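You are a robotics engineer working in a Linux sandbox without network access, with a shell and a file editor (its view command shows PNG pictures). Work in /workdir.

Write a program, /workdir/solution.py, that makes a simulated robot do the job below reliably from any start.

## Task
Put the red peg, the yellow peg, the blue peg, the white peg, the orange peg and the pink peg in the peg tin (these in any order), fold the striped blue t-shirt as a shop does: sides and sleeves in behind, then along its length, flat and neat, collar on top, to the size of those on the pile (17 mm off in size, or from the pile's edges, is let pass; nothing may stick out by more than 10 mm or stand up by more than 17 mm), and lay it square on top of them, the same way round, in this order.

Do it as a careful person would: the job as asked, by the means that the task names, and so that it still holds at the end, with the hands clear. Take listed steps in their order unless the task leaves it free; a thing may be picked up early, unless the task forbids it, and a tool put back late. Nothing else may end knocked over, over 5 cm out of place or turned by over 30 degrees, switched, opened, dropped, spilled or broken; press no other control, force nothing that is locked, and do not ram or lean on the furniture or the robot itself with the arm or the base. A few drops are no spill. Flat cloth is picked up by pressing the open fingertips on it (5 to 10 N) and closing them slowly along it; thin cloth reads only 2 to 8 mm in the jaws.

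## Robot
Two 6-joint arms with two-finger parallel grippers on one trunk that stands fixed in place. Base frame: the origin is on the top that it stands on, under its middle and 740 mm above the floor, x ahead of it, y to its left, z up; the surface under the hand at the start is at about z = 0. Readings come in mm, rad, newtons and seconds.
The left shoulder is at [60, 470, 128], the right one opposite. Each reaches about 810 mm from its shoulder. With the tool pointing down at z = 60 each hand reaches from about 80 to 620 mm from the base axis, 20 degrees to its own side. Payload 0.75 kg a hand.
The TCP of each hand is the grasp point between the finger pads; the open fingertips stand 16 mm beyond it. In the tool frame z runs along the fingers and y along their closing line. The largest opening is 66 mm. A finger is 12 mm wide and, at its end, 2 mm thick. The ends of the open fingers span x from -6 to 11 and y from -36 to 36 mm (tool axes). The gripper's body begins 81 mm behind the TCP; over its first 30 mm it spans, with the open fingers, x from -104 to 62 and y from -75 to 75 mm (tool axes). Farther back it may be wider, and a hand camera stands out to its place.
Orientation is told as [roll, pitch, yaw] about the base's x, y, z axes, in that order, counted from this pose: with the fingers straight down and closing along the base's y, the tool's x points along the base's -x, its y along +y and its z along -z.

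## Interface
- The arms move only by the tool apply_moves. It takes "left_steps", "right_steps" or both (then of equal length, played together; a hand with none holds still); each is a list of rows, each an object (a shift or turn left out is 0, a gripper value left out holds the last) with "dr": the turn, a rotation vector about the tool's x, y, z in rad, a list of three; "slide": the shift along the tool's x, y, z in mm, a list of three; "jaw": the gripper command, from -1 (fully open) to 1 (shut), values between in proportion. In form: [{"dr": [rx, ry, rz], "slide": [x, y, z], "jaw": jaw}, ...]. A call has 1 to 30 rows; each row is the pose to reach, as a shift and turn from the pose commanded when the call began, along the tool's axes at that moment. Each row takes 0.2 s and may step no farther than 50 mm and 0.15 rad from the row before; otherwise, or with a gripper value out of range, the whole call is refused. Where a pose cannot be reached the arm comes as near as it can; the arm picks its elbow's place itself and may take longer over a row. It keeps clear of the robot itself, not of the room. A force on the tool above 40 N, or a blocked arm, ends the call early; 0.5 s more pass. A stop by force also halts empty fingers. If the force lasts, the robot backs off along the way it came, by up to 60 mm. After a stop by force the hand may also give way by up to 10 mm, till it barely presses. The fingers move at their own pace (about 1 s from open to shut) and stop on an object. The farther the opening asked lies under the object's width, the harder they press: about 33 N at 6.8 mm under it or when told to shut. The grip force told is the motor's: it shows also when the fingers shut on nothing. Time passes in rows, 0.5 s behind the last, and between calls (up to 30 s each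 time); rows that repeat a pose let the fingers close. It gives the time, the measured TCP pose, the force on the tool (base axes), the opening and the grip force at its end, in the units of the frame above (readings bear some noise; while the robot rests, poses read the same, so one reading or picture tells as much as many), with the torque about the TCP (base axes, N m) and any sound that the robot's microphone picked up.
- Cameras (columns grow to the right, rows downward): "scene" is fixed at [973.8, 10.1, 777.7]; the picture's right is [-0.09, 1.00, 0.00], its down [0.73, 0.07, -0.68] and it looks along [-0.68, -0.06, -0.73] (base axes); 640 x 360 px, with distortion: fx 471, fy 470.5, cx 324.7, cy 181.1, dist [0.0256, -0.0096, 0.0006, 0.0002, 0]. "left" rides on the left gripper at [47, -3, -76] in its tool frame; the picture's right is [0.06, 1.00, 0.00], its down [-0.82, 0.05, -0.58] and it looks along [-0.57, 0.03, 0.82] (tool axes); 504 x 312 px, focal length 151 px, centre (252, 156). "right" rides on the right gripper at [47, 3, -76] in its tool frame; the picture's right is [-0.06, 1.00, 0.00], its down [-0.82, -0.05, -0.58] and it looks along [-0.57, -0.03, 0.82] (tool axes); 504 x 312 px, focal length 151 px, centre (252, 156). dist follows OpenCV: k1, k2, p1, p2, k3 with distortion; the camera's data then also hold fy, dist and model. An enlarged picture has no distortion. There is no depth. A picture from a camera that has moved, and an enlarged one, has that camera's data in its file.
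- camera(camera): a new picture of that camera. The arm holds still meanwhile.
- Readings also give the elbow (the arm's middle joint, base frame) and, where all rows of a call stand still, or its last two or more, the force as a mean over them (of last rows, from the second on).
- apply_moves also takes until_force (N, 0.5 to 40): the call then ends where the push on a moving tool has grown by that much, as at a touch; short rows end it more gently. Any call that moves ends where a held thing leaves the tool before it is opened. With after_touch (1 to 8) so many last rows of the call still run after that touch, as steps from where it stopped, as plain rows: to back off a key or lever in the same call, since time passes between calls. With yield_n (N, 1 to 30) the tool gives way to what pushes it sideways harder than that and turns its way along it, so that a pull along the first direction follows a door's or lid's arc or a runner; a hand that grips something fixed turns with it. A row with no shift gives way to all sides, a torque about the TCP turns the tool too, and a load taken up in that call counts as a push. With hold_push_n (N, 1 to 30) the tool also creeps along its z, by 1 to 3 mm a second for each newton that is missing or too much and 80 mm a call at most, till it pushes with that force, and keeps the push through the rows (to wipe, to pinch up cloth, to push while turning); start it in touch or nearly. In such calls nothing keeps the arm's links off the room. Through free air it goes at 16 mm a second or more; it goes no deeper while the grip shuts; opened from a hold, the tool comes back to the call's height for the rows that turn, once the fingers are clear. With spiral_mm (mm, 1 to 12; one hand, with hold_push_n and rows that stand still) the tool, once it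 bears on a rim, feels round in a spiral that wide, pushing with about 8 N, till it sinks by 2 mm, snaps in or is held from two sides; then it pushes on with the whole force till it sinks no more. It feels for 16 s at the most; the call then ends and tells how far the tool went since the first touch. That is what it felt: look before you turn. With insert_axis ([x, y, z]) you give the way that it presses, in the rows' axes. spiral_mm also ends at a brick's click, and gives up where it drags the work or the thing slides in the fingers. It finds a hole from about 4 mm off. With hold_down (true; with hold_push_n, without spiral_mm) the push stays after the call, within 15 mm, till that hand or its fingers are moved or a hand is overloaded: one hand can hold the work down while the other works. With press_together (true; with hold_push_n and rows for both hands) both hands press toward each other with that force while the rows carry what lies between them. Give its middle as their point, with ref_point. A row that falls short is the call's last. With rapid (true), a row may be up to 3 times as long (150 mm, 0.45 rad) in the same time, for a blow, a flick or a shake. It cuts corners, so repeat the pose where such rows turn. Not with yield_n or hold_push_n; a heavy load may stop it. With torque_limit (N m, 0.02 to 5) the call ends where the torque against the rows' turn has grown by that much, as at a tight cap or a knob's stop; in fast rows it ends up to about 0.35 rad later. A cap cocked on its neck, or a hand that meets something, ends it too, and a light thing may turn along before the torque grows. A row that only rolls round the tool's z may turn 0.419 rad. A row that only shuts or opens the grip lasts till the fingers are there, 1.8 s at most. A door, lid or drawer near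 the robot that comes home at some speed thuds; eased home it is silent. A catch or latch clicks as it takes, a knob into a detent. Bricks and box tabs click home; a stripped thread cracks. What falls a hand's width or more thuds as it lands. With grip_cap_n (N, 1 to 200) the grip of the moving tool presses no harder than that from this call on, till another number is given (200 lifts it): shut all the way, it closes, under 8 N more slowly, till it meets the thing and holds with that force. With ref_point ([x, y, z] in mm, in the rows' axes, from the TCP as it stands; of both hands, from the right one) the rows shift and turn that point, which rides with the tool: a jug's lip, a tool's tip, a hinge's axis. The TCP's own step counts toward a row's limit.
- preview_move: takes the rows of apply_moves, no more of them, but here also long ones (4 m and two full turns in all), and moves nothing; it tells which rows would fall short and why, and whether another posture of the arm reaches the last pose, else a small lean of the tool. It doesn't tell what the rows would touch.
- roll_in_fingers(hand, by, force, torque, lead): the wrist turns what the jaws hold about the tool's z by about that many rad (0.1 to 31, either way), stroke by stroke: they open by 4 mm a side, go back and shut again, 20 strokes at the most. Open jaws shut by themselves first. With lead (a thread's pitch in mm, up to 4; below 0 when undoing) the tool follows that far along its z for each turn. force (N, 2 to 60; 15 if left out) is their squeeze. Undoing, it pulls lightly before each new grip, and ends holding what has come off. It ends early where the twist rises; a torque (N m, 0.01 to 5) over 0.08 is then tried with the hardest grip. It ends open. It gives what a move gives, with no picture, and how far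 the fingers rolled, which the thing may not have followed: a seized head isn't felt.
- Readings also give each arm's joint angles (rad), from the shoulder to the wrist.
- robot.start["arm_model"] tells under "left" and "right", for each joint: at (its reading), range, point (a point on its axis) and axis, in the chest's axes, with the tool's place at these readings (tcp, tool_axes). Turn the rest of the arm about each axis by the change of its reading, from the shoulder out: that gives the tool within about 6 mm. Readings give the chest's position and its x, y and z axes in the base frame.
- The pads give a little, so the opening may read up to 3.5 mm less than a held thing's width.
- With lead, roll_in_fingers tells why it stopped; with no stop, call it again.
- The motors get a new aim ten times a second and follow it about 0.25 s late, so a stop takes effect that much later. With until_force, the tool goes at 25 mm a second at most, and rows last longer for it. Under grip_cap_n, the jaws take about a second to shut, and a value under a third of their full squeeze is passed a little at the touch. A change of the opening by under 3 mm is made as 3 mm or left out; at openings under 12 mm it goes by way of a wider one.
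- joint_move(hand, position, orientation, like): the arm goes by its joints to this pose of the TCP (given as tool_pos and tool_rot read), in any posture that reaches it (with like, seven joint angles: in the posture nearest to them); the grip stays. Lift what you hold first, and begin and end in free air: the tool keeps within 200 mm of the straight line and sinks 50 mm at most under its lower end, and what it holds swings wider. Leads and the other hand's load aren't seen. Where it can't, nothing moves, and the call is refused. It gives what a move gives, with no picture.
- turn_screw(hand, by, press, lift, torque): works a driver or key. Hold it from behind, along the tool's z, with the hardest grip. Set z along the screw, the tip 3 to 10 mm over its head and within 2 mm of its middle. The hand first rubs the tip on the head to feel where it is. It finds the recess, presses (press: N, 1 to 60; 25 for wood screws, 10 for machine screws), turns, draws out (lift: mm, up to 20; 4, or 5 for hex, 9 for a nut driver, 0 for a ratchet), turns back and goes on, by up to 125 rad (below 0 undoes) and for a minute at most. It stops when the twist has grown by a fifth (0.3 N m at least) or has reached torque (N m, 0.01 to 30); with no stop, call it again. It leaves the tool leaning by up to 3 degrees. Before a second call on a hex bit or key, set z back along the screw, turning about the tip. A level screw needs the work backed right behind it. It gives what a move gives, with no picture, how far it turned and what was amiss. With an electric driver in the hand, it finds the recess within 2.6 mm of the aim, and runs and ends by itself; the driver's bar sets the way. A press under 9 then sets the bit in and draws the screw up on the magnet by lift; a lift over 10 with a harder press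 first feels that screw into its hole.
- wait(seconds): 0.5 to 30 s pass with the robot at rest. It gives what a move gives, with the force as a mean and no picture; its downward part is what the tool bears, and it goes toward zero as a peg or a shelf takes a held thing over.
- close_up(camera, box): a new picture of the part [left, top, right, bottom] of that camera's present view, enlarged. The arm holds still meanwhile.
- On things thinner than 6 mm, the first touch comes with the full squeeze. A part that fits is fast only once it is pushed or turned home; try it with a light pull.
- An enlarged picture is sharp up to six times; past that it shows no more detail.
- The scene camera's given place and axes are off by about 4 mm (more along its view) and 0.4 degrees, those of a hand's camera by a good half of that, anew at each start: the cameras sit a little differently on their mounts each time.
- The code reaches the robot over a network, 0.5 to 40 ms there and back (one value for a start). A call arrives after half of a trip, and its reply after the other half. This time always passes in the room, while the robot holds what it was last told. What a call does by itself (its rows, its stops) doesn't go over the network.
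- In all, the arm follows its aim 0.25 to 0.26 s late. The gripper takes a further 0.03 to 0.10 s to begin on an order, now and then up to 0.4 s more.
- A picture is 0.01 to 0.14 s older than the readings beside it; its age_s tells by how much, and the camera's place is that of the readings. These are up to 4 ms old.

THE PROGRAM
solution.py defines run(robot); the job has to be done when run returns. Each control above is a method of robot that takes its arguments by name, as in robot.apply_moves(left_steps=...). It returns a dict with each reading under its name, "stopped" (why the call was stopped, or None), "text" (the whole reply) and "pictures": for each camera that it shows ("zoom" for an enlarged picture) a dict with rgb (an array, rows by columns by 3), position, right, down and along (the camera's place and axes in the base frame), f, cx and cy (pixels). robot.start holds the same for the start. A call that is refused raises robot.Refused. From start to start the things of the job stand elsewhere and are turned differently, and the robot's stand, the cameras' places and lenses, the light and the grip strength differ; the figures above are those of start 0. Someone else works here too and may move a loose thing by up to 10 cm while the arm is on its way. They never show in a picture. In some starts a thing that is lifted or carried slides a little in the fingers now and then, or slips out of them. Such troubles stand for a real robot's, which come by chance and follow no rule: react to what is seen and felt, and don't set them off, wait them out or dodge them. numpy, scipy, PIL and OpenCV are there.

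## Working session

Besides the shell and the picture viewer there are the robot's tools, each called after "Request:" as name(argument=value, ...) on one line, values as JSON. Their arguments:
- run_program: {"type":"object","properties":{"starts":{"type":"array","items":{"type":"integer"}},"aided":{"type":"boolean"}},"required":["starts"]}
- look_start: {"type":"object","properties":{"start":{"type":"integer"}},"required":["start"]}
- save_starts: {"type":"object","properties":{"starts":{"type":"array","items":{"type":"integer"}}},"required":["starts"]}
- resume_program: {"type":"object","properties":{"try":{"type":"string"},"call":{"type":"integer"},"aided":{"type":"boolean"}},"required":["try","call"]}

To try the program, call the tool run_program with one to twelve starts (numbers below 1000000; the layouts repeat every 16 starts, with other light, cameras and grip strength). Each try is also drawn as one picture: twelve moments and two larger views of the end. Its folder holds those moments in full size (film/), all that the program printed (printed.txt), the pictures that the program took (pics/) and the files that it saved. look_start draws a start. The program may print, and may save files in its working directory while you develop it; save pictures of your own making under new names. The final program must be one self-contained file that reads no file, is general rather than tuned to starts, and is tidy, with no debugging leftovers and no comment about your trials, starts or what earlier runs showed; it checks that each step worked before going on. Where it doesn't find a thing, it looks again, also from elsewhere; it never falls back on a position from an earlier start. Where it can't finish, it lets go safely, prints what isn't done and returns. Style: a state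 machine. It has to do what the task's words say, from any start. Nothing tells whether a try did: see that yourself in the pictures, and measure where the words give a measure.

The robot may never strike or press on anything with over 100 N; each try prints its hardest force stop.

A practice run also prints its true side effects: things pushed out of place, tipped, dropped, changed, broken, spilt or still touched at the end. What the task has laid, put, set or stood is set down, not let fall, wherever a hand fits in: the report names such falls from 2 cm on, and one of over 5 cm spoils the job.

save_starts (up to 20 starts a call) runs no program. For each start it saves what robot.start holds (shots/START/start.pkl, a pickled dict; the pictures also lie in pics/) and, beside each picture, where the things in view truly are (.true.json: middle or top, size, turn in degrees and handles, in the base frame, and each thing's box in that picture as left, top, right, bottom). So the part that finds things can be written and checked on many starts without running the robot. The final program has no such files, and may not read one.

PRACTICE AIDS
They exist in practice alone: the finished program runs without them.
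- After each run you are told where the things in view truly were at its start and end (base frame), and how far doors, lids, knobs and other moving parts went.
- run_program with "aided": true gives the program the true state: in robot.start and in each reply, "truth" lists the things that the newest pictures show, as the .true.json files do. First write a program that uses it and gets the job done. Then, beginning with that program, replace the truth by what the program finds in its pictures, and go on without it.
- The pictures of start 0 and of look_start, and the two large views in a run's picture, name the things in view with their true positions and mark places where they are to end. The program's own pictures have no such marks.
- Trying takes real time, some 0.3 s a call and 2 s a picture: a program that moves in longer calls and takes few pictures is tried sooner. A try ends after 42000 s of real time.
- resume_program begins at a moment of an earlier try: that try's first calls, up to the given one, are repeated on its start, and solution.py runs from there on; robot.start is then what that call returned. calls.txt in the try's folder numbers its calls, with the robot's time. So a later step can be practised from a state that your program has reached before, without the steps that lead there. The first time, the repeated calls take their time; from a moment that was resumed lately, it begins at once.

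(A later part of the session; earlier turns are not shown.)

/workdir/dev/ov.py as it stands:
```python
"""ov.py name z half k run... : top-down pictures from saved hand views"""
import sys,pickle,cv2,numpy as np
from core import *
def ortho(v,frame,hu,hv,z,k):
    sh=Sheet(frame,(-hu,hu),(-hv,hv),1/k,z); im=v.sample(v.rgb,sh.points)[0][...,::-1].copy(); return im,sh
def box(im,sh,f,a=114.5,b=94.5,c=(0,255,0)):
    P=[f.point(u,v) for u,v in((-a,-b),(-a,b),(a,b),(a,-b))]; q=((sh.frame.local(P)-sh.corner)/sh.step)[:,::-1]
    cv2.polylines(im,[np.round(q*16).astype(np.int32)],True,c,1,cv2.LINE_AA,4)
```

Request:
run_program(starts=[1008,1018,1010,1012,1016,1019,1022,1009,3,12,1023,1021], aided=true)

```text
start 1008: the program ran to its end; ended at 292 s after 197 calls; force stops 0; side effects: none; picture: runs/030_start1008/film.png
truly, at the start (base frame, mm): peg middle [577.0, -238.0, 8.0], turned -145.0 degrees; tin top [216.0, -165.0, 4.0], turned 92.0 degrees; peg middle [515.0, -13.0, 8.0], turned -68.0 degrees; peg middle [398.0, -289.0, 8.0], turned 73.0 degrees; peg middle [399.0, -114.0, 8.0], turned 79.0 degrees; peg middle [506.0, -268.0, 8.0], turned -100.0 degrees; peg middle [341.0, -158.0, 8.0], turned 75.0 degrees; striped blue t-shirt middle [334.0, 200.0, 2.0], its own corners (two of the hem, then the upper outer ends) [[565.0, 33.0, 2.0], [566.0, 366.0, 2.0], [219.0, 452.0, 3.0], [219.0, -52.0, 3.0]], the middle of its top edge [131.0, 200.0, 2.0], 100% lying open; peg tin middle [216.0, -165.0, 25.0], turned 92.0 degrees
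truly, at the end (base frame, mm): peg middle [211.0, -185.0, 29.0], turned -176.0 degrees; tin top [210.0, -166.0, 4.0], turned 92.0 degrees; peg middle [208.0, -143.0, 29.0], turned -176.0 degrees; peg middle [169.0, -168.0, 12.0], turned 91.0 degrees; peg middle [225.0, -163.0, 12.0], turned 93.0 degrees; peg middle [195.0, -167.0, 12.0], turned -88.0 degrees; peg middle [255.0, -162.0, 12.0], turned 93.0 degrees; striped blue t-shirt middle [398.0, 586.0, 53.0], its own corners (two of the hem, then the upper outer ends) [[304.0, 559.0, 56.0], [308.0, 681.0, 48.0], [336.0, 610.0, 54.0], [352.0, 643.0, 52.0]], the middle of its top edge [288.0, 595.0, 43.0], 29% lying open; folded cream t-shirt middle [393.0, 587.0, 31.0], turned 80.0 degrees; folded red t-shirt middle [390.0, 595.0, 10.0], turned 80.0 degrees; peg tin middle [210.0, -166.0, 25.0], turned 92.0 degrees
check_packet: the shirt reaches [4.0, 0.0, 4.0, 14.0] mm beyond the pile's edges
check_packet: the shirt reaches [4.0, -0.0, 4.0, 14.0] mm beyond the pile's edges
Not done: lay the folded shirt square on the pile

start 1018: the program ran to its end; ended at 290 s after 192 calls; force stops 0; side effects: none; picture: runs/030_start1018/film.png
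truly, at the start (base frame, mm): peg middle [565.0, -211.0, 8.0], turned 87.0 degrees; tin top [200.0, -184.0, 4.0], turned 89.0 degrees; peg middle [546.0, -28.0, 8.0], turned 98.0 degrees; peg middle [505.0, -253.0, 8.0], turned 81.0 degrees; peg middle [525.0, -141.0, 8.0], turned 88.0 degrees; peg middle [338.0, -148.0, 8.0], turned -105.0 degrees; peg middle [446.0, -47.0, 8.0], turned 68.0 degrees; striped blue t-shirt middle [334.0, 200.0, 2.0], its own corners (two of the hem, then the upper outer ends) [[565.0, 33.0, 2.0], [566.0, 366.0, 2.0], [219.0, 452.0, 3.0], [219.0, -52.0, 3.0]], the middle of its top edge [131.0, 200.0, 2.0], 100% lying open; peg tin middle [200.0, -184.0, 25.0], turned 89.0 degrees
truly, at the end (base frame, mm): peg middle [186.0, -184.0, 12.0], turned 89.0 degrees; tin top [200.0, -184.0, 4.0], turned 89.0 degrees; peg middle [201.0, -162.0, 29.0], turned 0.0 degrees; peg middle [243.0, -183.0, 12.0], turned 91.0 degrees; peg middle [216.0, -182.0, 12.0], turned 89.0 degrees; peg middle [158.0, -183.0, 12.0], turned -90.0 degrees; peg middle [200.0, -206.0, 29.0], turned 2.0 degrees; striped blue t-shirt middle [416.0, 570.0, 53.0], its own corners (two of the hem, then the upper outer ends) [[327.0, 521.0, 48.0], [321.0, 597.0, 47.0], [360.0, 564.0, 46.0], [337.0, 588.0, 56.0]], the middle of its top edge [304.0, 560.0, 43.0], 29% lying open; folded cream t-shirt middle [409.0, 572.0, 31.0], turned 97.0 degrees; folded red t-shirt middle [407.0, 564.0, 10.0], turned 96.0 degrees; peg tin middle [200.0, -184.0, 25.0], turned 89.0 degrees
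Done.

start 1010: the program ran to its end; ended at 216 s after 162 calls; force stops 0; side effects: none; picture: runs/030_start1010/film.png
truly, at the start (base frame, mm): peg middle [560.0, -265.0, 8.0], turned 81.0 degrees; tin top [279.0, -174.0, 4.0], turned 126.0 degrees; peg middle [465.0, -18.0, 8.0], turned -86.0 degrees; peg middle [567.0, -147.0, 8.0], turned 63.0 degrees; peg middle [502.0, -179.0, 8.0], turned 75.0 degrees; peg middle [431.0, -256.0, 8.0], turned -88.0 degrees; peg middle [439.0, -115.0, 8.0], turned 91.0 degrees; striped blue t-shirt middle [334.0, 200.0, 2.0], its own corners (two of the hem, then the upper outer ends) [[565.0, 33.0, 2.0], [566.0, 366.0, 2.0], [219.0, 452.0, 3.0], [219.0, -52.0, 3.0]], the middle of its top edge [131.0, 200.0, 2.0], 100% lying open; peg tin middle [279.0, -174.0, 25.0], turned 126.0 degrees
truly, at the end (base frame, mm): peg middle [290.0, -164.0, 12.0], turned 127.0 degrees; tin top [279.0, -174.0, 4.0], turned 126.0 degrees; peg middle [277.0, -148.0, 29.0], turned -144.0 degrees; peg middle [290.0, -190.0, 29.0], turned 40.0 degrees; peg middle [267.0, -184.0, 12.0], turned 125.0 degrees; peg middle [243.0, -201.0, 12.0], turned -56.0 degrees; peg middle [315.0, -148.0, 12.0], turned 125.0 degrees; striped blue t-shirt middle [337.0, 193.0, 4.0], its own corners (two of the hem, then the upper outer ends) [[558.0, 49.0, 2.0], [569.0, 343.0, 2.0], [223.0, 433.0, 2.0], [229.0, -30.0, 2.0]], the middle of its top edge [137.0, 181.0, 2.0], 92% lying open; peg tin middle [279.0, -174.0, 25.0], turned 126.0 degrees
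pick_peg: the orange peg was not caught
fold_sides: forced
flatten_shirt: a hand fell short of its goal
flatten_shirt: a hand fell short of its goal
Not done: fold the shirt's sides in; lay the folded shirt square on the pile

start 1012: the program ran to its end; ended at 207 s after 159 calls; force stops 0; side effects: none; picture: runs/030_start1012/film.png
truly, at the start (base frame, mm): peg middle [558.0, -262.0, 8.0], turned 71.0 degrees; tin top [201.0, -198.0, 4.0], turned 83.0 degrees; peg middle [564.0, -126.0, 8.0], turned -116.0 degrees; peg middle [385.0, -116.0, 8.0], turned 99.0 degrees; peg middle [525.0, -28.0, 8.0], turned 93.0 degrees; peg middle [412.0, -292.0, 8.0], turned -109.0 degrees; peg middle [460.0, -41.0, 8.0], turned 93.0 degrees; striped blue t-shirt middle [334.0, 200.0, 2.0], its own corners (two of the hem, then the upper outer ends) [[565.0, 33.0, 2.0], [566.0, 366.0, 2.0], [219.0, 452.0, 3.0], [219.0, -52.0, 3.0]], the middle of its top edge [131.0, 200.0, 2.0], 100% lying open; peg tin middle [201.0, -198.0, 25.0], turned 83.0 degrees
truly, at the end (base frame, mm): peg middle [188.0, -194.0, 12.0], turned 84.0 degrees; tin top [201.0, -198.0, 4.0], turned 83.0 degrees; peg middle [213.0, -219.0, 29.0], turned 173.0 degrees; peg middle [246.0, -202.0, 12.0], turned 85.0 degrees; peg middle [207.0, -177.0, 29.0], turned -6.0 degrees; peg middle [161.0, -194.0, 12.0], turned -95.0 degrees; peg middle [218.0, -200.0, 12.0], turned 83.0 degrees; striped blue t-shirt middle [350.0, 185.0, 6.0], its own corners (two of the hem, then the upper outer ends) [[582.0, 116.0, 2.0], [573.0, 318.0, 2.0], [226.0, 393.0, 2.0], [231.0, 41.0, 3.0]], the middle of its top edge [160.0, 147.0, 2.0], 73% lying open; peg tin middle [201.0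, -198.0, 25.0], turned 83.0 degrees
fold_sides: forced
flatten_shirt: the shirt does not lie open
flatten_shirt: the shirt does not lie open
Not done: fold the shirt's sides in; lay the folded shirt square on the pile

start 1016: the program ran to its end; ended at 309 s after 206 calls; force stops 0; side effects: none; picture: runs/030_start1016/film.png
truly, at the start (base frame, mm): peg middle [578.0, -233.0, 8.0], turned -96.0 degrees; tin top [223.0, -184.0, 4.0], turned 65.0 degrees; peg middle [573.0, -118.0, 8.0], turned 10.0 degrees; peg middle [514.0, -232.0, 8.0], turned 73.0 degrees; peg middle [383.0, -81.0, 8.0], turned 101.0 degrees; peg middle [366.0, -192.0, 8.0], turned -80.0 degrees; peg middle [479.0, -96.0, 8.0], turned 62.0 degrees; striped blue t-shirt middle [334.0, 200.0, 2.0], its own corners (two of the hem, then the upper outer ends) [[565.0, 33.0, 2.0], [566.0, 366.0, 2.0], [219.0, 452.0, 3.0], [219.0, -52.0, 3.0]], the middle of its top edge [131.0, 200.0, 2.0], 100% lying open; peg tin middle [223.0, -184.0, 25.0], turned 65.0 degrees
truly, at the end (base frame, mm): peg middle [214.0, -199.0, 29.0], turned 155.0 degrees; tin top [223.0, -184.0, 4.0], turned 65.0 degrees; peg middle [236.0, -166.0, 29.0], turned -26.0 degrees; peg middle [210.0, -176.0, 12.0], turned 65.0 degrees; peg middle [261.0, -200.0, 12.0], turned 65.0 degrees; peg middle [184.0, -165.0, 12.0], turned -114.0 degrees; peg middle [236.0, -190.0, 12.0], turned 61.0 degrees; striped blue t-shirt middle [377.0, 608.0, 53.0], its own corners (two of the hem, then the upper outer ends) [[298.0, 550.0, 50.0], [260.0, 638.0, 47.0], [317.0, 592.0, 47.0], [305.0, 623.0, 54.0]], the middle of its top edge [277.0, 573.0, 43.0], 28% lying open; folded cream t-shirt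 middle [376.0, 613.0, 31.0], turned 105.0 degrees; folded red t-shirt middle [370.0, 603.0, 10.0], turned 105.0 degrees; peg tin middle [223.0, -184.0, 25.0], turned 65.0 degrees
check_tin: the tin was not found
check_tin: the tin was not found
Done.

start 1019: the program ran to its end; ended at 199 s after 149 calls; force stops 0; side effects: none; picture: runs/030_start1019/film.png
truly, at the start (base frame, mm): peg middle [548.0, -251.0, 8.0], turned -93.0 degrees; tin top [293.0, -233.0, 4.0], turned 61.0 degrees; peg middle [555.0, -116.0, 8.0], turned -101.0 degrees; peg middle [501.0, -251.0, 8.0], turned 81.0 degrees; peg middle [507.0, -151.0, 8.0], turned 97.0 degrees; peg middle [450.0, -288.0, 8.0], turned -87.0 degrees; peg middle [392.0, -59.0, 8.0], turned 69.0 degrees; striped blue t-shirt middle [334.0, 200.0, 2.0], its own corners (two of the hem, then the upper outer ends) [[565.0, 33.0, 2.0], [566.0, 366.0, 2.0], [219.0, 452.0, 3.0], [219.0, -52.0, 3.0]], the middle of its top edge [131.0, 200.0, 2.0], 100% lying open; peg tin middle [293.0, -233.0, 25.0], turned 61.0 degrees
truly, at the end (base frame, mm): peg middle [307.0, -241.0, 12.0], turned -118.0 degrees; tin top [293.0, -233.0, 4.0], turned 61.0 degrees; peg middle [315.0, -221.0, 29.0], turned 152.0 degrees; peg middle [332.0, -252.0, 12.0], turned 62.0 degrees; peg middle [285.0, -248.0, 29.0], turned -29.0 degrees; peg middle [256.0, -213.0, 12.0], turned -121.0 degrees; peg middle [281.0, -225.0, 12.0], turned 59.0 degrees; striped blue t-shirt middle [338.0, 186.0, 4.0], its own corners (two of the hem, then the upper outer ends) [[560.0, 35.0, 3.0], [570.0, 335.0, 4.0], [223.0, 426.0, 2.0], [231.0, -38.0, 1.0]], the middle of its top edge [138.0, 176.0, 2.0], 93% lying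 open; peg tin middle [293.0, -233.0, 25.0], turned 61.0 degrees
fold_sides: forced
flatten_shirt: a hand fell short of its goal
flatten_shirt: a hand fell short of its goal
Not done: fold the shirt's sides in; lay the folded shirt square on the pile

start 1022: the program ran to its end; ended at 197 s after 153 calls; force stops 0; side effects: none; picture: runs/030_start1022/film.png
truly, at the start (base frame, mm): peg middle [586.0, -254.0, 8.0], turned 96.0 degrees; tin top [265.0, -208.0, 4.0], turned 89.0 degrees; peg middle [555.0, -114.0, 8.0], turned -105.0 degrees; peg middle [406.0, -143.0, 8.0], turned 89.0 degrees; peg middle [504.0, -50.0, 8.0], turned 85.0 degrees; peg middle [469.0, -236.0, 8.0], turned -108.0 degrees; peg middle [446.0, -15.0, 8.0], turned 87.0 degrees; striped blue t-shirt middle [334.0, 200.0, 2.0], its own corners (two of the hem, then the upper outer ends) [[565.0, 33.0, 2.0], [566.0, 366.0, 2.0], [219.0, 452.0, 3.0], [219.0, -52.0, 3.0]], the middle of its top edge [131.0, 200.0, 2.0], 100% lying open; peg tin middle [265.0, -208.0, 25.0], turned 89.0 degrees
truly, at the end (base frame, mm): peg middle [250.0, -206.0, 12.0], turned 89.0 degrees; tin top [265.0, -208.0, 4.0], turned 89.0 degrees; peg middle [266.0, -188.0, 29.0], turned 179.0 degrees; peg middle [307.0, -210.0, 12.0], turned 92.0 degrees; peg middle [264.0, -227.0, 29.0], turned -1.0 degrees; peg middle [221.0, -207.0, 12.0], turned -92.0 degrees; peg middle [281.0, -209.0, 12.0], turned 87.0 degrees; striped blue t-shirt middle [355.0, 185.0, 6.0], its own corners (two of the hem, then the upper outer ends) [[581.0, 85.0, 2.0], [580.0, 310.0, 3.0], [228.0, 389.0, 3.0], [232.0, 39.0, 2.0]], the middle of its top edge [161.0, 148.0, 11.0], 70% lying open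; peg tin middle [265.0, -208.0, 25.0], turned 89.0 degrees; folded cream t-shirt middle [449.0, 590.0, 31.0], turned 92.0 degrees
fold_sides: forced
flatten_shirt: the shirt does not lie open
flatten_shirt: the shirt does not lie open
Not done: fold the shirt's sides in; lay the folded shirt square on the pile

start 1009: the program ran to its end; ended at 200 s after 153 calls; force stops 0; side effects: none; picture: runs/030_start1009/film.png
truly, at the start (base frame, mm): peg middle [572.0, -274.0, 8.0], turned -136.0 degrees; tin top [210.0, -227.0, 4.0], turned 117.0 degrees; peg middle [491.0, -62.0, 8.0], turned -113.0 degrees; peg middle [496.0, -305.0, 8.0], turned 96.0 degrees; peg middle [402.0, -191.0, 8.0], turned 99.0 degrees; peg middle [364.0, -312.0, 8.0], turned -119.0 degrees; peg middle [467.0, -206.0, 8.0], turned 84.0 degrees; striped blue t-shirt middle [313.0, 146.0, 2.0], its own corners (two of the hem, then the upper outer ends) [[542.0, -24.0, 2.0], [547.0, 309.0, 2.0], [202.0, 400.0, 3.0], [195.0, -105.0, 3.0]], the middle of its top edge [110.0, 149.0, 2.0], 100% lying open; peg tin middle [210.0, -227.0, 25.0], turned 117.0 degrees
truly, at the end (base frame, mm): peg middle [218.0, -246.0, 29.0], turned -153.0 degrees; tin top [210.0, -227.0, 4.0], turned 117.0 degrees; peg middle [201.0, -210.0, 29.0], turned -153.0 degrees; peg middle [195.0, -236.0, 12.0], turned 120.0 degrees; peg middle [247.0, -207.0, 12.0], turned 116.0 degrees; peg middle [172.0, -248.0, 12.0], turned -65.0 degrees; peg middle [222.0, -223.0, 12.0], turned 116.0 degrees; striped blue t-shirt middle [331.0, 126.0, 7.0], its own corners (two of the hem, then the upper outer ends) [[559.0, 64.0, 2.0], [558.0, 252.0, 2.0], [208.0, 334.0, 2.0], [212.0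, -8.0, 4.0]], the middle of its top edge [149.0, 104.0, 5.0], 70% lying open; peg tin middle [210.0, -227.0, 25.0], turned 117.0 degrees
fold_sides: forced
flatten_shirt: the shirt does not lie open
flatten_shirt: the shirt does not lie open
Not done: fold the shirt's sides in; lay the folded shirt square on the pile

start 3: the program ran to its end; ended at 322 s after 210 calls; force stops 0; side effects: none; picture: runs/030_start3/film.png
truly, at the start (base frame, mm): peg middle [566.0, -247.0, 8.0], turned -76.0 degrees; tin top [292.0, -224.0, 4.0], turned 122.0 degrees; peg middle [570.0, -87.0, 8.0], turned -101.0 degrees; peg middle [511.0, -267.0, 8.0], turned 86.0 degrees; peg middle [516.0, -79.0, 8.0], turned 103.0 degrees; peg middle [426.0, -243.0, 8.0], turned -91.0 degrees; peg middle [427.0, -23.0, 8.0], turned 80.0 degrees; striped blue t-shirt middle [334.0, 200.0, 2.0], its own corners (two of the hem, then the upper outer ends) [[565.0, 33.0, 2.0], [566.0, 366.0, 2.0], [219.0, 452.0, 3.0], [219.0, -52.0, 3.0]], the middle of its top edge [131.0, 200.0, 2.0], 100% lying open; peg tin middle [292.0, -224.0, 25.0], turned 122.0 degrees
truly, at the end (base frame, mm): peg middle [270.0, -225.0, 12.0], turned -52.0 degrees; tin top [284.0, -216.0, 4.0], turned 127.0 degrees; peg middle [270.0, -200.0, 29.0], turned -142.0 degrees; peg middle [317.0, -189.0, 12.0], turned 128.0 degrees; peg middle [292.0, -232.0, 29.0], turned 38.0 degrees; peg middle [247.0, -243.0, 12.0], turned -52.0 degrees; peg middle [294.0, -206.0, 12.0], turned 128.0 degrees; striped blue t-shirt middle [396.0, 632.0, 53.0], its own corners (two of the hem, then the upper outer ends) [[332.0, 542.0, 49.0], [302.0, 614.0, 52.0], [355.0, 610.0, 47.0], [317.0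, 592.0, 49.0]], the middle of its top edge [295.0, 591.0, 43.0], 29% lying open; folded cream t-shirt middle [390.0, 633.0, 31.0], turned 117.0 degrees; folded red t-shirt middle [389.0, 636.0, 10.0], turned 119.0 degrees; peg tin middle [284.0, -216.0, 25.0], turned 127.0 degrees
check_packet: the shirt reaches [-2.0, 2.0, 18.0, -2.0] mm beyond the pile's edges
check_packet: the shirt reaches [-2.0, 2.0, 18.0, -2.0] mm beyond the pile's edges
Not done: lay the folded shirt square on the pile

start 12: the program ran to its end; ended at 225 s after 165 calls; force stops 0; side effects: none; picture: runs/030_start12/film.png
truly, at the start (base frame, mm): peg middle [578.0, -381.0, 8.0], turned 97.0 degrees; tin top [244.0, -294.0, 4.0], turned 93.0 degrees; peg middle [569.0, -241.0, 8.0], turned -92.0 degrees; peg middle [377.0, -272.0, 8.0], turned 120.0 degrees; peg middle [512.0, -274.0, 8.0], turned 120.0 degrees; peg middle [462.0, -386.0, 8.0], turned -113.0 degrees; peg middle [406.0, -155.0, 8.0], turned 101.0 degrees; striped blue t-shirt middle [334.0, 100.0, 2.0], its own corners (two of the hem, then the upper outer ends) [[565.0, -67.0, 2.0], [566.0, 266.0, 2.0], [219.0, 352.0, 3.0], [219.0, -152.0, 3.0]], the middle of its top edge [131.0, 100.0, 2.0], 100% lying open; folded cream t-shirt middle [354.0, 540.0, 31.0], turned 106.0 degrees; peg tin middle [244.0, -294.0, 25.0], turned 93.0 degrees; folded red t-shirt middle [345.0, 529.0, 10.0], turned 104.0 degrees
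truly, at the end (base frame, mm): peg middle [242.0, -315.0, 29.0], turned 1.0 degrees; tin top [244.0, -294.0, 4.0], turned 93.0 degrees; peg middle [241.0, -275.0, 29.0], turned -176.0 degrees; peg middle [199.0, -297.0, 12.0], turned -87.0 degrees; peg middle [256.0, -294.0, 12.0], turned -88.0 degrees; peg middle [286.0, -295.0, 12.0], turned -86.0 degrees; peg middle [228.0, -295.0, 12.0], turned 93.0 degrees; striped blue t-shirt middle [337.0, 91.0, 4.0], its own corners (two of the hem, then the upper outer ends) [[561.0, -53.0, 2.0], [568.0, 240.0, 2.0], [221.0, 330.0, 2.0], [224.0, -128.0, 2.0]], the middle of its top edge [137.0, 79.0, 2.0], 93% lying open; peg tin middle [244.0, -294.0, 25.0], turned 93.0 degrees
pick_peg: the blue peg was not caught
fold_sides: forced
flatten_shirt: a hand fell short of its goal
flatten_shirt: a hand fell short of its goal
Not done: fold the shirt's sides in; lay the folded shirt square on the pile

start 1023: the program ran to its end; ended at 302 s after 200 calls; force stops 0; side effects: none; picture: runs/030_start1023/film.png
truly, at the start (base frame, mm): peg middle [569.0, -291.0, 8.0], turned 51.0 degrees; tin top [174.0, -209.0, 4.0], turned 83.0 degrees; peg middle [570.0, -152.0, 8.0], turned -90.0 degrees; peg middle [395.0, -225.0, 8.0], turned 74.0 degrees; peg middle [516.0, -72.0, 8.0], turned 88.0 degrees; peg middle [406.0, -329.0, 8.0], turned -52.0 degrees; peg middle [465.0, -195.0, 8.0], turned 98.0 degrees; striped blue t-shirt middle [334.0, 150.0, 2.0], its own corners (two of the hem, then the upper outer ends) [[565.0, -17.0, 2.0], [566.0, 316.0, 2.0], [219.0, 402.0, 3.0], [219.0, -102.0, 3.0]], the middle of its top edge [131.0, 150.0, 2.0], 100% lying open; peg tin middle [174.0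, -209.0, 25.0], turned 83.0 degrees
truly, at the end (base frame, mm): peg middle [188.0, -211.0, 12.0], turned 82.0 degrees; tin top [174.0, -209.0, 4.0], turned 83.0 degrees; peg middle [184.0, -229.0, 29.0], turned 172.0 degrees; peg middle [216.0, -214.0, 12.0], turned 80.0 degrees; peg middle [177.0, -188.0, 29.0], turned -8.0 degrees; peg middle [130.0, -203.0, 12.0], turned 84.0 degrees; peg middle [157.0, -206.0, 12.0], turned 83.0 degrees; striped blue t-shirt middle [324.0, 586.0, 53.0], its own corners (two of the hem, then the upper outer ends) [[225.0, 600.0, 47.0], [255.0, 654.0, 50.0], [270.0, 616.0, 48.0], [309.0, 655.0, 56.0]], the middle of its top edge [215.0, 625.0, 43.0], 28% lying open; folded cream t-shirt middle [313.0, 588.0, 31.0], turned 66.0 degrees; folded red t-shirt middle [304.0, 587.0, 10.0], turned 66.0 degrees; peg tin middle [174.0, -209.0, 25.0], turned 83.0 degrees
Done.

start 1021: the program ran to its end; ended at 200 s after 151 calls; force stops 0; side effects: none; picture: runs/030_start1021/film.png
truly, at the start (base frame, mm): peg middle [611.0, -312.0, 8.0], turned 79.0 degrees; tin top [357.0, -237.0, 4.0], turned 78.0 degrees; peg middle [536.0, -67.0, 8.0], turned -113.0 degrees; peg middle [562.0, -327.0, 8.0], turned 84.0 degrees; peg middle [624.0, -85.0, 8.0], turned 70.0 degrees; peg middle [571.0, -206.0, 8.0], turned -116.0 degrees; peg middle [485.0, -77.0, 8.0], turned 92.0 degrees; striped blue t-shirt middle [407.0, 142.0, 2.0], its own corners (two of the hem, then the upper outer ends) [[642.0, -20.0, 2.0], [635.0, 313.0, 2.0], [288.0, 392.0, 2.0], [297.0, -113.0, 3.0]], the middle of its top edge [204.0, 138.0, 2.0], 100% lying open; peg tin middle [357.0, -237.0, 25.0], turned 78.0 degrees
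truly, at the end (base frame, mm): peg middle [400.0, -245.0, 12.0], turned 81.0 degrees; tin top [357.0, -237.0, 4.0], turned 78.0 degrees; peg middle [352.0, -256.0, 29.0], turned 169.0 degrees; peg middle [314.0, -226.0, 12.0], turned 77.0 degrees; peg middle [363.0, -216.0, 29.0], turned -11.0 degrees; peg middle [342.0, -235.0, 12.0], turned -103.0 degrees; peg middle [371.0, -240.0, 12.0], turned 78.0 degrees; striped blue t-shirt middle [424.0, 121.0, 6.0], its own corners (two of the hem, then the upper outer ends) [[663.0, 52.0, 2.0], [646.0, 266.0, 2.0], [293.0, 336.0, 2.0], [318.0, -17.0, 3.0]], the middle of its top edge [231.0, 91.0, 8.0], 76% lying open; peg tin middle [357.0, -237.0, 25.0], turned 78.0 degrees
fold_sides: forced
flatten_shirt: a hand fell short of its goal
flatten_shirt: a hand fell short of its goal
Not done: fold the shirt's sides in; lay the folded shirt square on the pile
```

```bash
cd /workdir/runs; for s in 1010 1012 1021; do echo == $s; ls 030_start$s; sed -n '/^fold_sides/,$p' 030_start$s/log.txt | cut -c1-260 | head -50; done
```

```text
== 1010
calls.txt
film
film.png
fold_sides.pkl
log.txt
pics
printed.txt
solution.py
v001.view
v002.view
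v003.view
v004.view
v005.view
v006.view
v007.view
v008.view
v009.view
v010.view
v011.view
v012.view
v013.view
v014.view
v015.view
v016.view
v017.view
v018.view
v019.view
v020.view
v021.view
v022.view
v023.view
v024.view
v025.view
v026.view
v027.view
v028.view
v029.view
v030.view
v031.view
v032.view
v033.view
v034.view
v035.view
v036.view
fold_sides 162.4 rt=509
   view 34 left None
    locate_open_shirt (569,207,0)
    shut t=177.2 rt=649 l p=[547.6 117.9  10.6] e=[ 1.1 -3.8  7.6] er=[ 0.  -1.  -0.7] F=[-3.8  4.2 12.7] w=7.8
    shut t=177.2 rt=649 r p=[165.7 121.6   6.5] e=[0.1 0.4 3.5] er=[ 0.6 -0.5  0.5] F=[-1.6 -9.4 11.9] w=4.2
    hold 1 7.8 4.2
    foll t=178.6 rt=702 l p=[549.7 122.5  39.9] e=[-1.9 -3.1 -3.1] er=[ 0.2  0.2 -0.4] F=[-1.6 -0.7 -6.2] w=3.2
    foll t=178.6 rt=702 r p=[166.2 123.   39.6] e=[ 5.5 -2.3 -3.4] er=[-0.5 -0.2 -0.1] F=[ 1.8  5.5 -5. ] w=4.0
    hold 2 3.2 4.0
PRINT fold_sides: forced
flatten_shirt 187.8 rt=961
   view 35 left None
    misfit 0.177
    locate_open_shirt None
    misfit 0.177
    locate_open_shirt (571,230,1)
PRINT flatten_shirt: a hand fell short of its goal
flatten_shirt 201.1 rt=1007
   view 36 left None
    misfit 0.271
    locate_open_shirt None
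    misfit 0.271
    locate_open_shirt (571,194,0)
PRINT flatten_shirt: a hand fell short of its goal
PRINT Not done: fold the shirt's sides in; lay the folded shirt square on the pile
  T end top 28.0 open 0.92 own [[558, 49, 2], [569, 343, 2], [223, 433, 2], [229, -30, 2]] neck [137.0, 181.0, 2.0] c [337.0, 193.0, 4.0] cor [[558, 49], [569, 343], [223, 433], [229, -30]] 
== 1012
calls.txt
film
film.png
fold_sides.pkl
log.txt
pics
printed.txt
solution.py
v001.view
v002.view
v003.view
v004.view
v005.view
v006.view
v007.view
v008.view
v009.view
v010.view
v011.view
v012.view
v013.view
v014.view
v015.view
v016.view
v017.view
v018.view
v019.view
v020.view
v021.view
v022.view
v023.view
v024.view
v025.view
v026.view
v027.view
v028.view
v029.view
v030.view
v031.view
v032.view
v033.view
v034.view
v035.view
v036.view
v037.view
v038.view
fold_sides 159.8 rt=502
   view 32 left None
    locate_open_shirt (565,201,-0)
    shut t=175.0 rt=650 l p=[542.8 111.2  10. ] e=[ 1.4 -5.2  7. ] er=[-0.  -1.2 -0.9] F=[-1.6  0.4 14.1] w=7.5
    shut t=175.0 rt=650 r p=[161.3 118.9   7.2] e=[0.9 0.1 4.2] er=[ 0.4 -0.7  0.2] F=[-0.6 -3.4 12.2] w=7.2
    hold 1 7.5 7.2
    foll t=176.4 rt=704 l p=[546.  117.2  38.9] e=[-0.4 -3.1 -4.1] er=[ 0.4  0.1 -0.4] F=[-0.4 -1.6 -7.1] w=3.2
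    foll t=176.4 rt=704 r p=[162.5 119.1  37.4] e=[ 7.1 -3.8 -5.6] er=[-0.8 -0.2 -0.5] F=[ 1.1 -2.1 -5.1] w=3.2
    hold 2 3.2 3.2
    foll t=177.5 rt=745 l p=[545.6 123.4 106.6] e=[-1.  -3.5 -3.4] er=[ 0.3  0.3 -0.4] F=[-0.4 -2.1 -5.6] w=3.2
    foll t=177.5 rt=745 r p=[162.4 127.2 111.1] e=[ 6.8 -2.3  1.1] er=[ 0.2 -0.1 -0.4] F=[ 3.  16.6  0.2] w=3.2
    hold 3 3.2 3.2
PRINT fold_sides: forced
flatten_shirt 184.0 rt=932
   view 33 left None
    misfit 0.307
    locate_open_shirt None
    misfit 0.307
    locate_open_shirt None
   view 34 left None
    misfit 0.416
    locate_open_shirt None
    misfit 0.416
    locate_open_shirt None
   view 35 left None
    misfit 0.363
    locate_open_shirt None
    misfit 0.363
    locate_open_shirt None
PRINT flatten_shirt: the shirt does not lie open
flatten_shirt 196.8 rt=976
   view 36 left None
    misfit 0.338
    locate_open_shirt None
    misfit 0.338
    locate_open_shirt None
   view 37 left None
    misfit 0.409
    locate_open_shirt None
    misfit 0.409
    locate_open_shirt None
   view 38 left None
    misfit 0.363
    locate_open_shirt None
    misfit 0.363
    locate_open_shirt None
PRINT flatten_shirt: the shirt does not lie open
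PRINT Not done: fold the shirt's sides in; lay the folded shirt square on the pile
  T end top 34.0 open 0.73 own [[582, 116, 2], [573, 318, 2], [226, 393, 2], [231, 41, 3]] neck [160.0, 147.0, 2.0] c [350.0, 185.0, 6.0] cor [[580, 92], [573, 318], [226, 393], [239, 31]] 
== 1021
calls.txt
film
film.png
fold_sides.pkl
log.txt
pics
printed.txt
solution.py
v001.view
v002.view
v003.view
v004.view
v005.view
v006.view
v007.view
v008.view
v009.view
v010.view
v011.view
v012.view
v013.view
v014.view
v015.view
v016.view
v017.view
v018.view
v019.view
v020.view
v021.view
v022.view
v023.view
v024.view
v025.view
v026.view
v027.view
v028.view
v029.view
v030.view
v031.view
v032.view
v033.view
fold_sides 152.0 rt=486
   view 30 left None
    locate_open_shirt (644,152,1)
    shut t=166.2 rt=630 l p=[623.5  64.6  11.7] e=[ 0.9 -1.8  8.7] er=[ 0.2 -1.4 -0.6] F=[ 0.1 -1.2 11.7] w=3.5
    shut t=166.2 rt=630 r p=[240.2  62.7   2.2] e=[-1.4  1.6 -0.8] er=[-0.1  0.   0. ] F=[ -4.4 -10.5   9.8] w=4.2
    hold 1 3.5 4.2
    foll t=167.6 rt=680 l p=[624.1  69.9  38. ] e=[-3.6 -0.3 -5. ] er=[ 0.7  0.2 -0.3] F=[-0.8 -1.  -5.9] w=3.2
    foll t=167.6 rt=680 r p=[241.5  64.4  38.9] e=[ 4.8 -0.7 -4.1] er=[-0.8 -0.1 -0.4] F=[ 1.6  0.4 -6.3] w=4.0
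    hold 2 3.2 4.0
    foll t=168.7 rt=718 l p=[625.8  76.6 105.7] e=[-2.  -0.4 -4.3] er=[ 0.4  0.2 -0.2] F=[-0.2 -1.2 -6.1] w=3.2
    foll t=168.7 rt=718 r p=[241.7  72.  105.7] e=[ 4.9  0.2 -4.3] er=[-0.5  0.  -0.4] F=[ 2.   4.9 -2.7] w=3.8
    hold 3 3.2 3.8
PRINT fold_sides: forced
flatten_shirt 178.7 rt=998
   view 31 left None
    misfit 0.315
    locate_open_shirt None
    misfit 0.315
    locate_open_shirt None
   view 32 left None
    misfit 0.351
    locate_open_shirt None
    misfit 0.351
    locate_open_shirt None
   view 33 left None
    misfit 0.283
    locate_open_shirt None
    misfit 0.283
    locate_open_shirt (660,118,3)
PRINT flatten_shirt: a hand fell short of its goal
flatten_shirt 197.3 rt=1058
PRINT flatten_shirt: a hand fell short of its goal
PRINT Not done: fold the shirt's sides in; lay the folded shirt square on the pile
  T end top 36.0 open 0.76 own [[663, 52, 2], [646, 266, 2], [293, 336, 2], [318, -17, 3]] neck [231.0, 91.0, 8.0] c [424.0, 121.0, 6.0] cor [[646, 266], [303, 344], [219, 41], [658, 30]] 
```

View /workdir/runs/030_start1010/film.png

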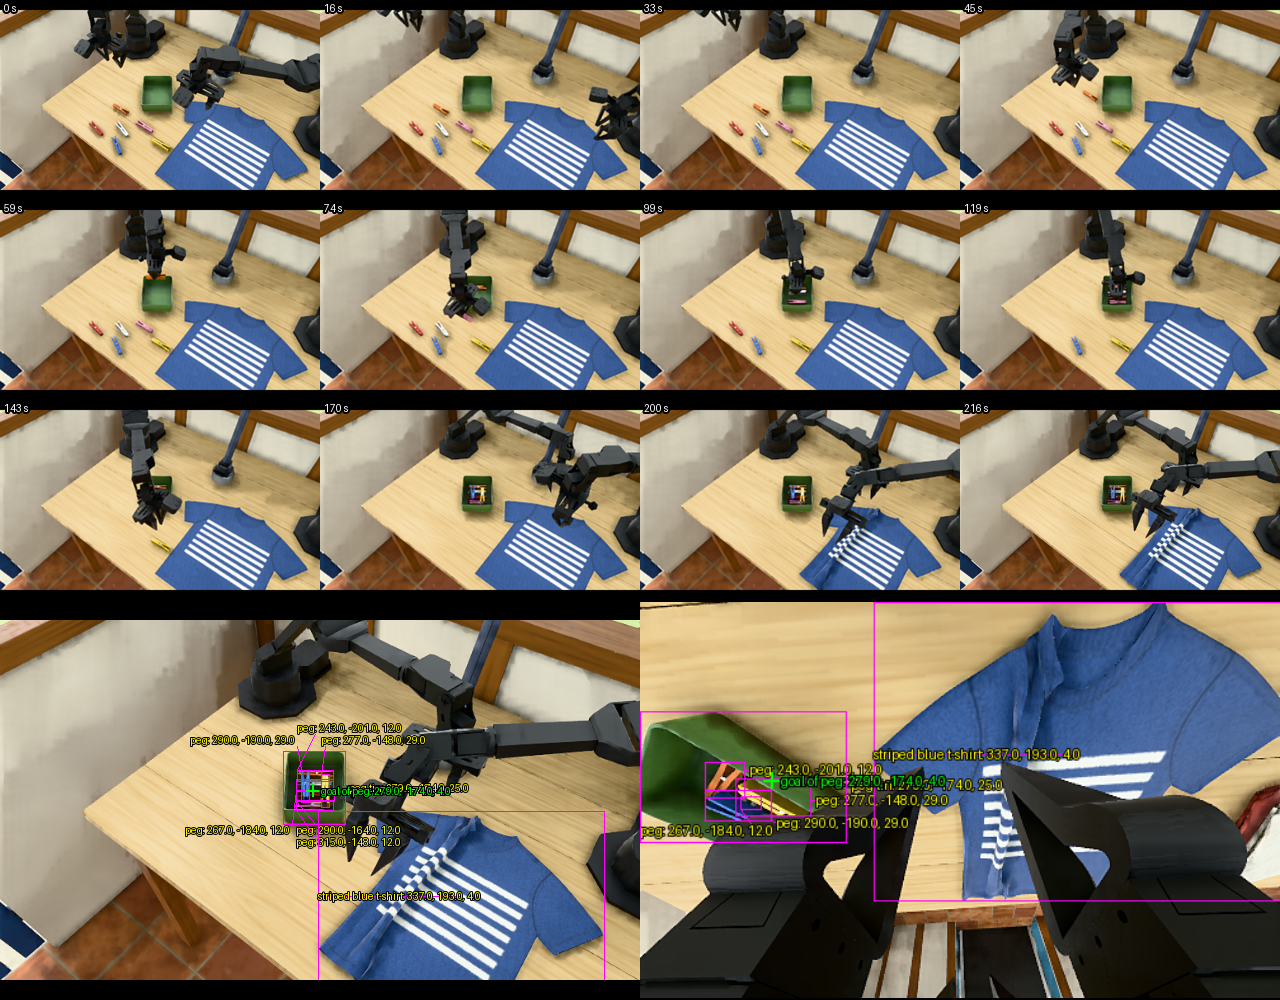

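```bash
cd /workdir/dev; cat prof.py tops.py replay.py harness.py | head -150; for s in 1008 1018 1016 3 1023; do echo == $s; grep -E 'measure_|  R |hold' ../runs/030_start$s/log.txt | cut -c1-240; done
```

```text
"""prof.py name run... : the packet's edges at the shoulders, the middle and the fold end"""
import sys,glob,pickle,os,numpy as np
from core import *
def profile(view,pile):
    plan=Plan(view,Sheet(pile,(-170,170),(-150,150),1.0,56.0)); blue=plan.where("cloth")&~plan.where("cream")
    stripe=plan.grown(blue,9)&plan.where("cream")&(plan.sheet.u>-15)
    blob=largest_blob(sum(plan.blobs(blue|stripe,2000,np.inf,25.0,7.0),np.zeros(blue.shape))); r,l=extents(blob,plan.sheet.v); u=plan.sheet.u[:,0]
    out=[]
    for a,b in ((-100,-40),(-35,15),(45,90)):
        m=(u>a)&(u<b); out.append((r[m].min(),l[m].max()))
    return np.array(out)
if __name__=='__main__':
    from replay import story
    rows=[]
    for pat in sys.argv[2:]:
        for r in sorted(glob.glob('/workdir/runs/'+pat)):
            if os.path.exists(f'{r}/{sys.argv[1]}.top'): v,f=pickle.load(open(f'{r}/{sys.argv[1]}.top','rb'))
            else: _,_,f,L=story(r); v=L[0][0]
            p=profile(v,f); rows.append(np.r_[p.ravel(),p[:,1]-p[:,0]]); print(r.split('/')[-1].ljust(14),rows[-1].astype(int))
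    print('mean',np.mean(rows,0).round(1),'\nsd  ',np.std(rows,0).round(1))
"""tops.py name[,name] k run... : packets from above, with the pile's box and the 17 mm band"""
import sys,pickle,glob,cv2,numpy as np,os
from ov import *
names=sys.argv[1].split(','); k=float(sys.argv[2]); ims=[]
for pat in sys.argv[3:]:
    for r in sorted(glob.glob('/workdir/runs/'+pat)):
        for n in names:
            if not os.path.exists(f'{r}/{n}.top'): continue
            v,f=pickle.load(open(f'{r}/{n}.top','rb')); im,sh=ortho(v,f,150,130,55,k); box(im,sh,f); box(im,sh,f,131.5,111.5,(0,0,255)); box(im,sh,f,97.5,77.5,(0,0,255))
            cv2.putText(im,r.split('start')[1]+' '+n,(3,14),0,.5,(0,0,0)); ims.append(im)
c=min(len(ims),max(1,int(1700/ims[0].shape[1])))
while len(ims)%c: ims.append(np.zeros_like(ims[0]))
cv2.imwrite('/workdir/dev/m.png',np.vstack([np.hstack(ims[i:i+c]) for i in range(0,len(ims),c)]))
"""replay.py run... : views of an unaided run, calibrated again from its saved pictures"""
import sys,glob,json,pickle,os,cv2,numpy as np
from core import *
import core
S0=pickle.load(open('/workdir/shots/0/start.pkl','rb'))
class R0: start=S0
MOUNT={}
for s in SHOULDERS:
    r=Rig(R0).read(s); v=View(S0['pictures'][s]); MOUNT[s]=(r.R.T@(v.position-r.p),r.R.T@v.axes)
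def load(fn):
    j=json.load(open(fn[:-4]+'.json')); j['rgb']=cv2.imread(fn)[...,::-1].copy(); return j
def views(run):
    fn=run+'/replay.pkl'
    if os.path.exists(fn): return pickle.load(open(fn,'rb'))
    pics=sorted(glob.glob(run+'/pics/*.png'))[3:]; rig=Rig(R0); out=[]
    shirt=locate_open_shirt(View(load(pics[0]))); pat=shirt_pattern(shirt); S=[]; items=[]
    for p in pics:
        s=p.split('_')[-1][:-4]; v=View(load(p),past_fingers(66) if s in MOUNT else None); read=None
        if s in MOUNT: R=v.axes@MOUNT[s][1].T; read=Pose(v.position-R@MOUNT[s][0],R)
        items.append((os.path.basename(p)[:-4],s,read,v))
    for n,s,read,v in items[1:]:
        if s not in MOUNT: break
        fit=register(v,*pat)
        if fit is not None and fit[2]<.3: S.append(Sighting(s,read,v,fit[0],fit[1]))
    shirt,m=calibrate(rig,S,shirt)
    out=[(n,s,rig.arms[s].camera(read,v) if read else v) for n,s,read,v in items]
    pickle.dump((shirt,out),open(fn,'wb')); return shirt,out
def story(run):
    """the two strip views, the last bare pile, the packet just laid and at the end"""
    shirt,V=views(run); i=max(k for k in range(len(V)-1) if V[k][1]=='left' and V[k+1][1]=='right' and int(V[k+1][0][:3])==int(V[k][0][:3])+1)
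    strip=measure_strip([V[i][2],V[i+1][2]],Frame((545,V[i][2].position[1]*.5+V[i+1][2].position[1]*.5),-1)); pile=None; loaded=[]
    for n,s,v in V[i+2:]:
        if s!='left': continue
        t=v.position+v.axes@np.array([0,-.55,1.])*(40-v.position[2])/(v.axes@np.array([0,-.55,1.]))[2]
        lp=find_loaded_pile(Plan(v,around(t,300,2.,54.)),0.) if pile else None
        if lp is not None and (loaded or np.linalg.norm(lp.origin-pile.origin)<40) and Plan(v,Sheet(lp,(-70,-30),(-50,50),2.,54.)).where('cloth').mean()>.6: loaded.append((v,lp))
        elif not loaded: pile=find_pile(Plan(v,around(t,300,2.,33.)),pile.yaw if pile else 0.) or pile
    return (V[i][2],V[i+1][2]),strip,pile,loaded
if __name__=='__main__':
    from ov import *
    from multiprocessing import Pool
    runs=[r for pat in sys.argv[1:] for r in sorted(glob.glob('/workdir/runs/'+pat))]; ims=[]; ims2=[]; ims3=[]
    for r,(sv,strip,pile,loaded) in zip(runs,Pool(4).map(story,runs)):
        name=r.split('start')[1]; print(name,'strip',strip.length,strip.width,'over',measure_packet(loaded[0][0],pile) if loaded else None)
        for (v,f),L in (((loaded[0][0],pile),ims),(loaded[-1],ims2)):
            im,sh=ortho(v,f,150,130,55,1.08); box(im,sh,f); box(im,sh,f,131.5,111.5,(0,0,255)); box(im,sh,f,97.5,77.5,(0,0,255)); cv2.putText(im,name,(3,14),0,.5,(0,0,0)); L.append(im)
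        sh=Sheet(strip.frame,(-480,30),(-135,135),1.,9.); im=np.ascontiguousarray(overhead(sv,sh,lambda a:a)[0][...,::-1]); cv2.putText(im,name,(3,14),0,.5,(0,0,0))
        for c in (45,225): cv2.line(im,(c,0),(c,600),(0,255,0))
        ims3.append(im)
    for L,fn in ((ims,'m.png'),(ims2,'m1.png'),(ims3,'m0.png')):
        c=min(6,len(L))
        while len(L)%c: L.append(L[0]*0)
        cv2.imwrite(fn,np.vstack([np.hstack(L[i:i+c]) for i in range(0,len(L),c)]))
import os,pickle,time,re,sys
sys.path.insert(0,'/workdir/dev')
from core import *
PAST_FINGERS=past_fingers(66)
np.set_printoptions(precision=1,suppress=True,linewidth=200)
T0=time.time()
def number(): return int(re.search(r'start(\d+)',os.getcwd()).group(1))
def log(*a):
    with open('log.txt','a') as f: print(*a,file=f)
def state(rig,tag,sides=('left','right')):
    for s in sides:
        p=rig.pose(s);g=rig.goal(s)
        log(f"{tag} t={rig.reply['clock']} rt={time.time()-T0:.0f} {s[0]} p={p.p} e={p.p-g.p} er={np.degrees(turn_between(g.R,p.R))} F={np.array(rig.reply[s+'_contact_force'])} w={rig.width(s)}")
def snap(rig,c=(340,100,60),half=380,tag=''):
    v=View(rig.cam); uv=v.project(np.array(c,float)); d=(np.array(c)-v.position)@v.axes[:,2]
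    w=min(half*v.focal[0]/d,320);h=w*9/16
    u=np.clip(uv[0],w,640-w); vv=np.clip(uv[1],h,360-h)
    r=rig.robot.close_up(camera='scene',box=[int(u-w),int(vv-h),int(u+w),int(vv+h)])
    truth(r,tag)
def truth(r,tag=''):
    for t in r.get('truth') or []:
        if 'striped' in t['name']: log('  T',tag,'top',t['top_z'],'open',t['lies_open'],'own',np.array(t['own_corners']).astype(int).tolist(),'neck',t['neck'],'c',t['centre'],'cor',np.array(t['corners'])[:,:2].astype(int).tolist(),{k:v for k,v in t.items() if k not in('name','box','centre','top_z','lies_open','own_corners','neck','corners')} or '')
def setup(robot):
    rig=Rig(robot); rig.cam=robot.start['pictures']['scene']; fn=f'/workdir/dev/cache/{number()%16}.pkl'
    if os.path.exists(fn):
        (o,y),vals=pickle.load(open(fn,'rb')); shirt=Frame(o,y)
        for a,v in zip(rig.arms.values(),vals): a.offsets,a.shift,a.mount=v
    else:
        park(rig); v=rig.picture('scene'); f,sc=find_open_shirt(v); f=frame_seen_from(f,v,register(v,*shirt_pattern(f))[0]); S=[]
        for s in rig.arms:
            S+=sight_shirt(rig,s,f); rig.jump(s,PARKED[s])
        shirt,m=calibrate(rig,S,f); log('cal',len(S),np.array(m),shirt.origin,shirt.yaw)
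        pickle.dump(((shirt.origin,shirt.yaw),[(a.offsets,a.shift,a.mount) for a in rig.arms.values()]),open(fn,'wb'))
    for a in rig.arms.values(): log('  ',np.degrees(a.offsets),a.shift,a.mount[:3])
    for s in rig.arms: rig.arms[s].goal=rig.pose(s)
    return rig,shirt
def keep(rig,name,extra=None):
    pickle.dump((rig.arms,rig.cam,extra),open(name+'.pkl','wb')); log('keep',name,'t',rig.reply['clock'])
def restore(robot,fn):
    rig=Rig(robot); rig.arms,rig.cam,extra=pickle.load(open(fn,'rb')); return rig,extra
def travel(rig,s,p): rig.travel(s,p)
def release(rig,sides,opening=66,dz=80):
    rig.play({s:[Step(rig.goal(s),opening)] for s in sides})
    rig.go({s:[raised(rig.goal(s),dz)] for s in sides},pace=20)
def park(rig):
    for s in rig.arms: travel(rig,s,PARKED[s])
def views(rig,poses,name=None):
    rig.go({s:[p,p] for s,p in poses.items()},pace=45)
    out=[]
    for s in poses:
        told=rig.picture(s); out.append(rig.arms[s].camera(rig.read(s),told))
    if name: pickle.dump(out,open(name+'.views','wb'))
    return out
import traceback
def guarded(f):
    def run(robot):
        try: f(robot)
        except Exception as e:
            log(traceback.format_exc()); print('EXC',repr(e)[:200])
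    return run
def alltruth(rig,tag=''):
    r=rig.robot.camera(camera='scene')
    for t in r['truth']:
        if 'folded' in t['name']: log('  P',tag,t['name'],t['centre'],t['yaw'])
== 1008
    hold 1 4.3 3.1
    hold 2 3.9 3.1
    hold 3 3.9 3.1
    measure_strip (550,40,-1) 423.0 167.0
  R s0 top 24.0 own [[-20, -27, 2], [-11, 6, 2], [-349, -85, 1], [-357, 60, 5]] neck [-439, -6, 2] cor [[-21, -88], [-10, 75], [-439, 74], [-435, -87]]
    hold 4 7.0 7.0
    hold 5 6.6 7.0
    hold 6 6.6 6.6
    hold 7 6.6 6.6
    hold 8 6.2 6.6
  R p3 top 72.0 own [[-90, -46, 56], [-106, 75, 47], [-67, 10, 54], [-56, 45, 52]] neck [-112, -12, 43] cor [[105, -82], [99, 79], [-94, 107], [-107, -98]]
    measure_packet [ 3.5  0.5  4.5 13.5]
    measure_packet [ 4.5 -0.5  4.5 13.5]
== 1018
    hold 1 8.1 4.8
    hold 2 3.3 4.0
    hold 3 3.3 4.0
    measure_strip (553,42,-0) 421.0 169.0
  R s0 top 22.0 own [[-16, -22, 2], [-11, 8, 2], [-353, -75, 1], [-355, 69, 9]] neck [-436, -6, 2] cor [[-14, -87], [-11, 78], [-432, 82], [-433, -87]]
    hold 4 5.0 6.5
    hold 5 4.8 4.8
    hold 6 4.8 4.8
    hold 7 4.8 4.8
    hold 8 4.5 4.5
  R p3 top 71.0 own [[-92, -42, 48], [-87, 33, 47], [-54, -4, 46], [-72, 23, 56]] neck [-109, -1, 43] cor [[100, -88], [103, 79], [-104, 89], [-89, -113]]
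    measure_packet [-0.5  3.5 10.5  0.5]
== 1016
    hold 1 4.3 3.2
    hold 2 4.0 2.9
    hold 3 4.0 2.9
    measure_strip (551,39,-1) 421.0 172.0
  R s0 top 22.0 own [[-9, -26, 2], [-6, 17, 2], [-340, -77, 1], [-355, 66, 7]] neck [-433, 0, 2] cor [[-10, -82], [-7, 83], [-433, 79], [-431, -86]]
    hold 4 6.8 7.2
    hold 5 6.5 6.8
    hold 6 6.5 6.8
    hold 7 6.5 6.8
    hold 8 6.1 6.8
  R p3 top 76.0 own [[-94, -39, 50], [-106, 57, 48], [-64, -3, 47], [-67, 29, 54]] neck [-107, -10, 43] cor [[104, -90], [101, 74], [-95, 90], [-98, -108]]
    measure_packet [ 4.5 -6.5 12.5 -1.5]
== 3
    hold 1 4.3 4.6
    hold 2 4.1 4.1
    hold 3 4.1 4.1
    measure_strip (553,43,-1) 422.0 168.0
  R s0 top 23.0 own [[-14, -20, 7], [-11, 3, 1], [-346, -79, 1], [-353, 67, 7]] neck [-435, -10, 2] cor [[-15, -85], [-8, 72], [-435, 71], [-431, -86]]
    hold 4 7.4 8.1
    hold 5 6.6 7.1
    hold 6 6.4 7.1
    hold 7 6.4 7.1
    hold 8 6.4 4.8
  R p3 top 74.0 own [[-96, -58, 49], [-88, 20, 51], [-44, -9, 47], [-86, -6, 49]] neck [-105, 3, 43] cor [[107, 85], [-102, 84], [-87, -118], [100, -85]]
    measure_packet [-1.5  2.5 17.5 -1.5]
    measure_packet [-1.5  2.5 17.5 -1.5]
== 1023
    hold 1 3.4 4.3
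    hold 2 3.4 4.0
    hold 3 3.4 4.0
    measure_strip (553,39,-1) 423.0 173.0
  R s0 top 23.0 own [[-12, -17, 2], [-10, 18, 2], [-350, -66, 1], [-354, 66, 5]] neck [-437, -3, 2] cor [[-14, -78], [-10, 80], [-434, 79], [-434, -81]]
    hold 4 6.5 7.0
    hold 5 5.4 6.0
    hold 6 5.4 6.0
    hold 7 5.4 6.0
    hold 8 5.2 5.8
  R p3 top 70.0 own [[-90, -26, 48], [-84, 36, 50], [-55, 7, 48], [-36, 59, 56]] neck [-109, -5, 43] cor [[98, -85], [105, 83], [-99, 93], [-103, -91]]
    measure_packet [ 0.5  1.5  1.5 -1.5]
```

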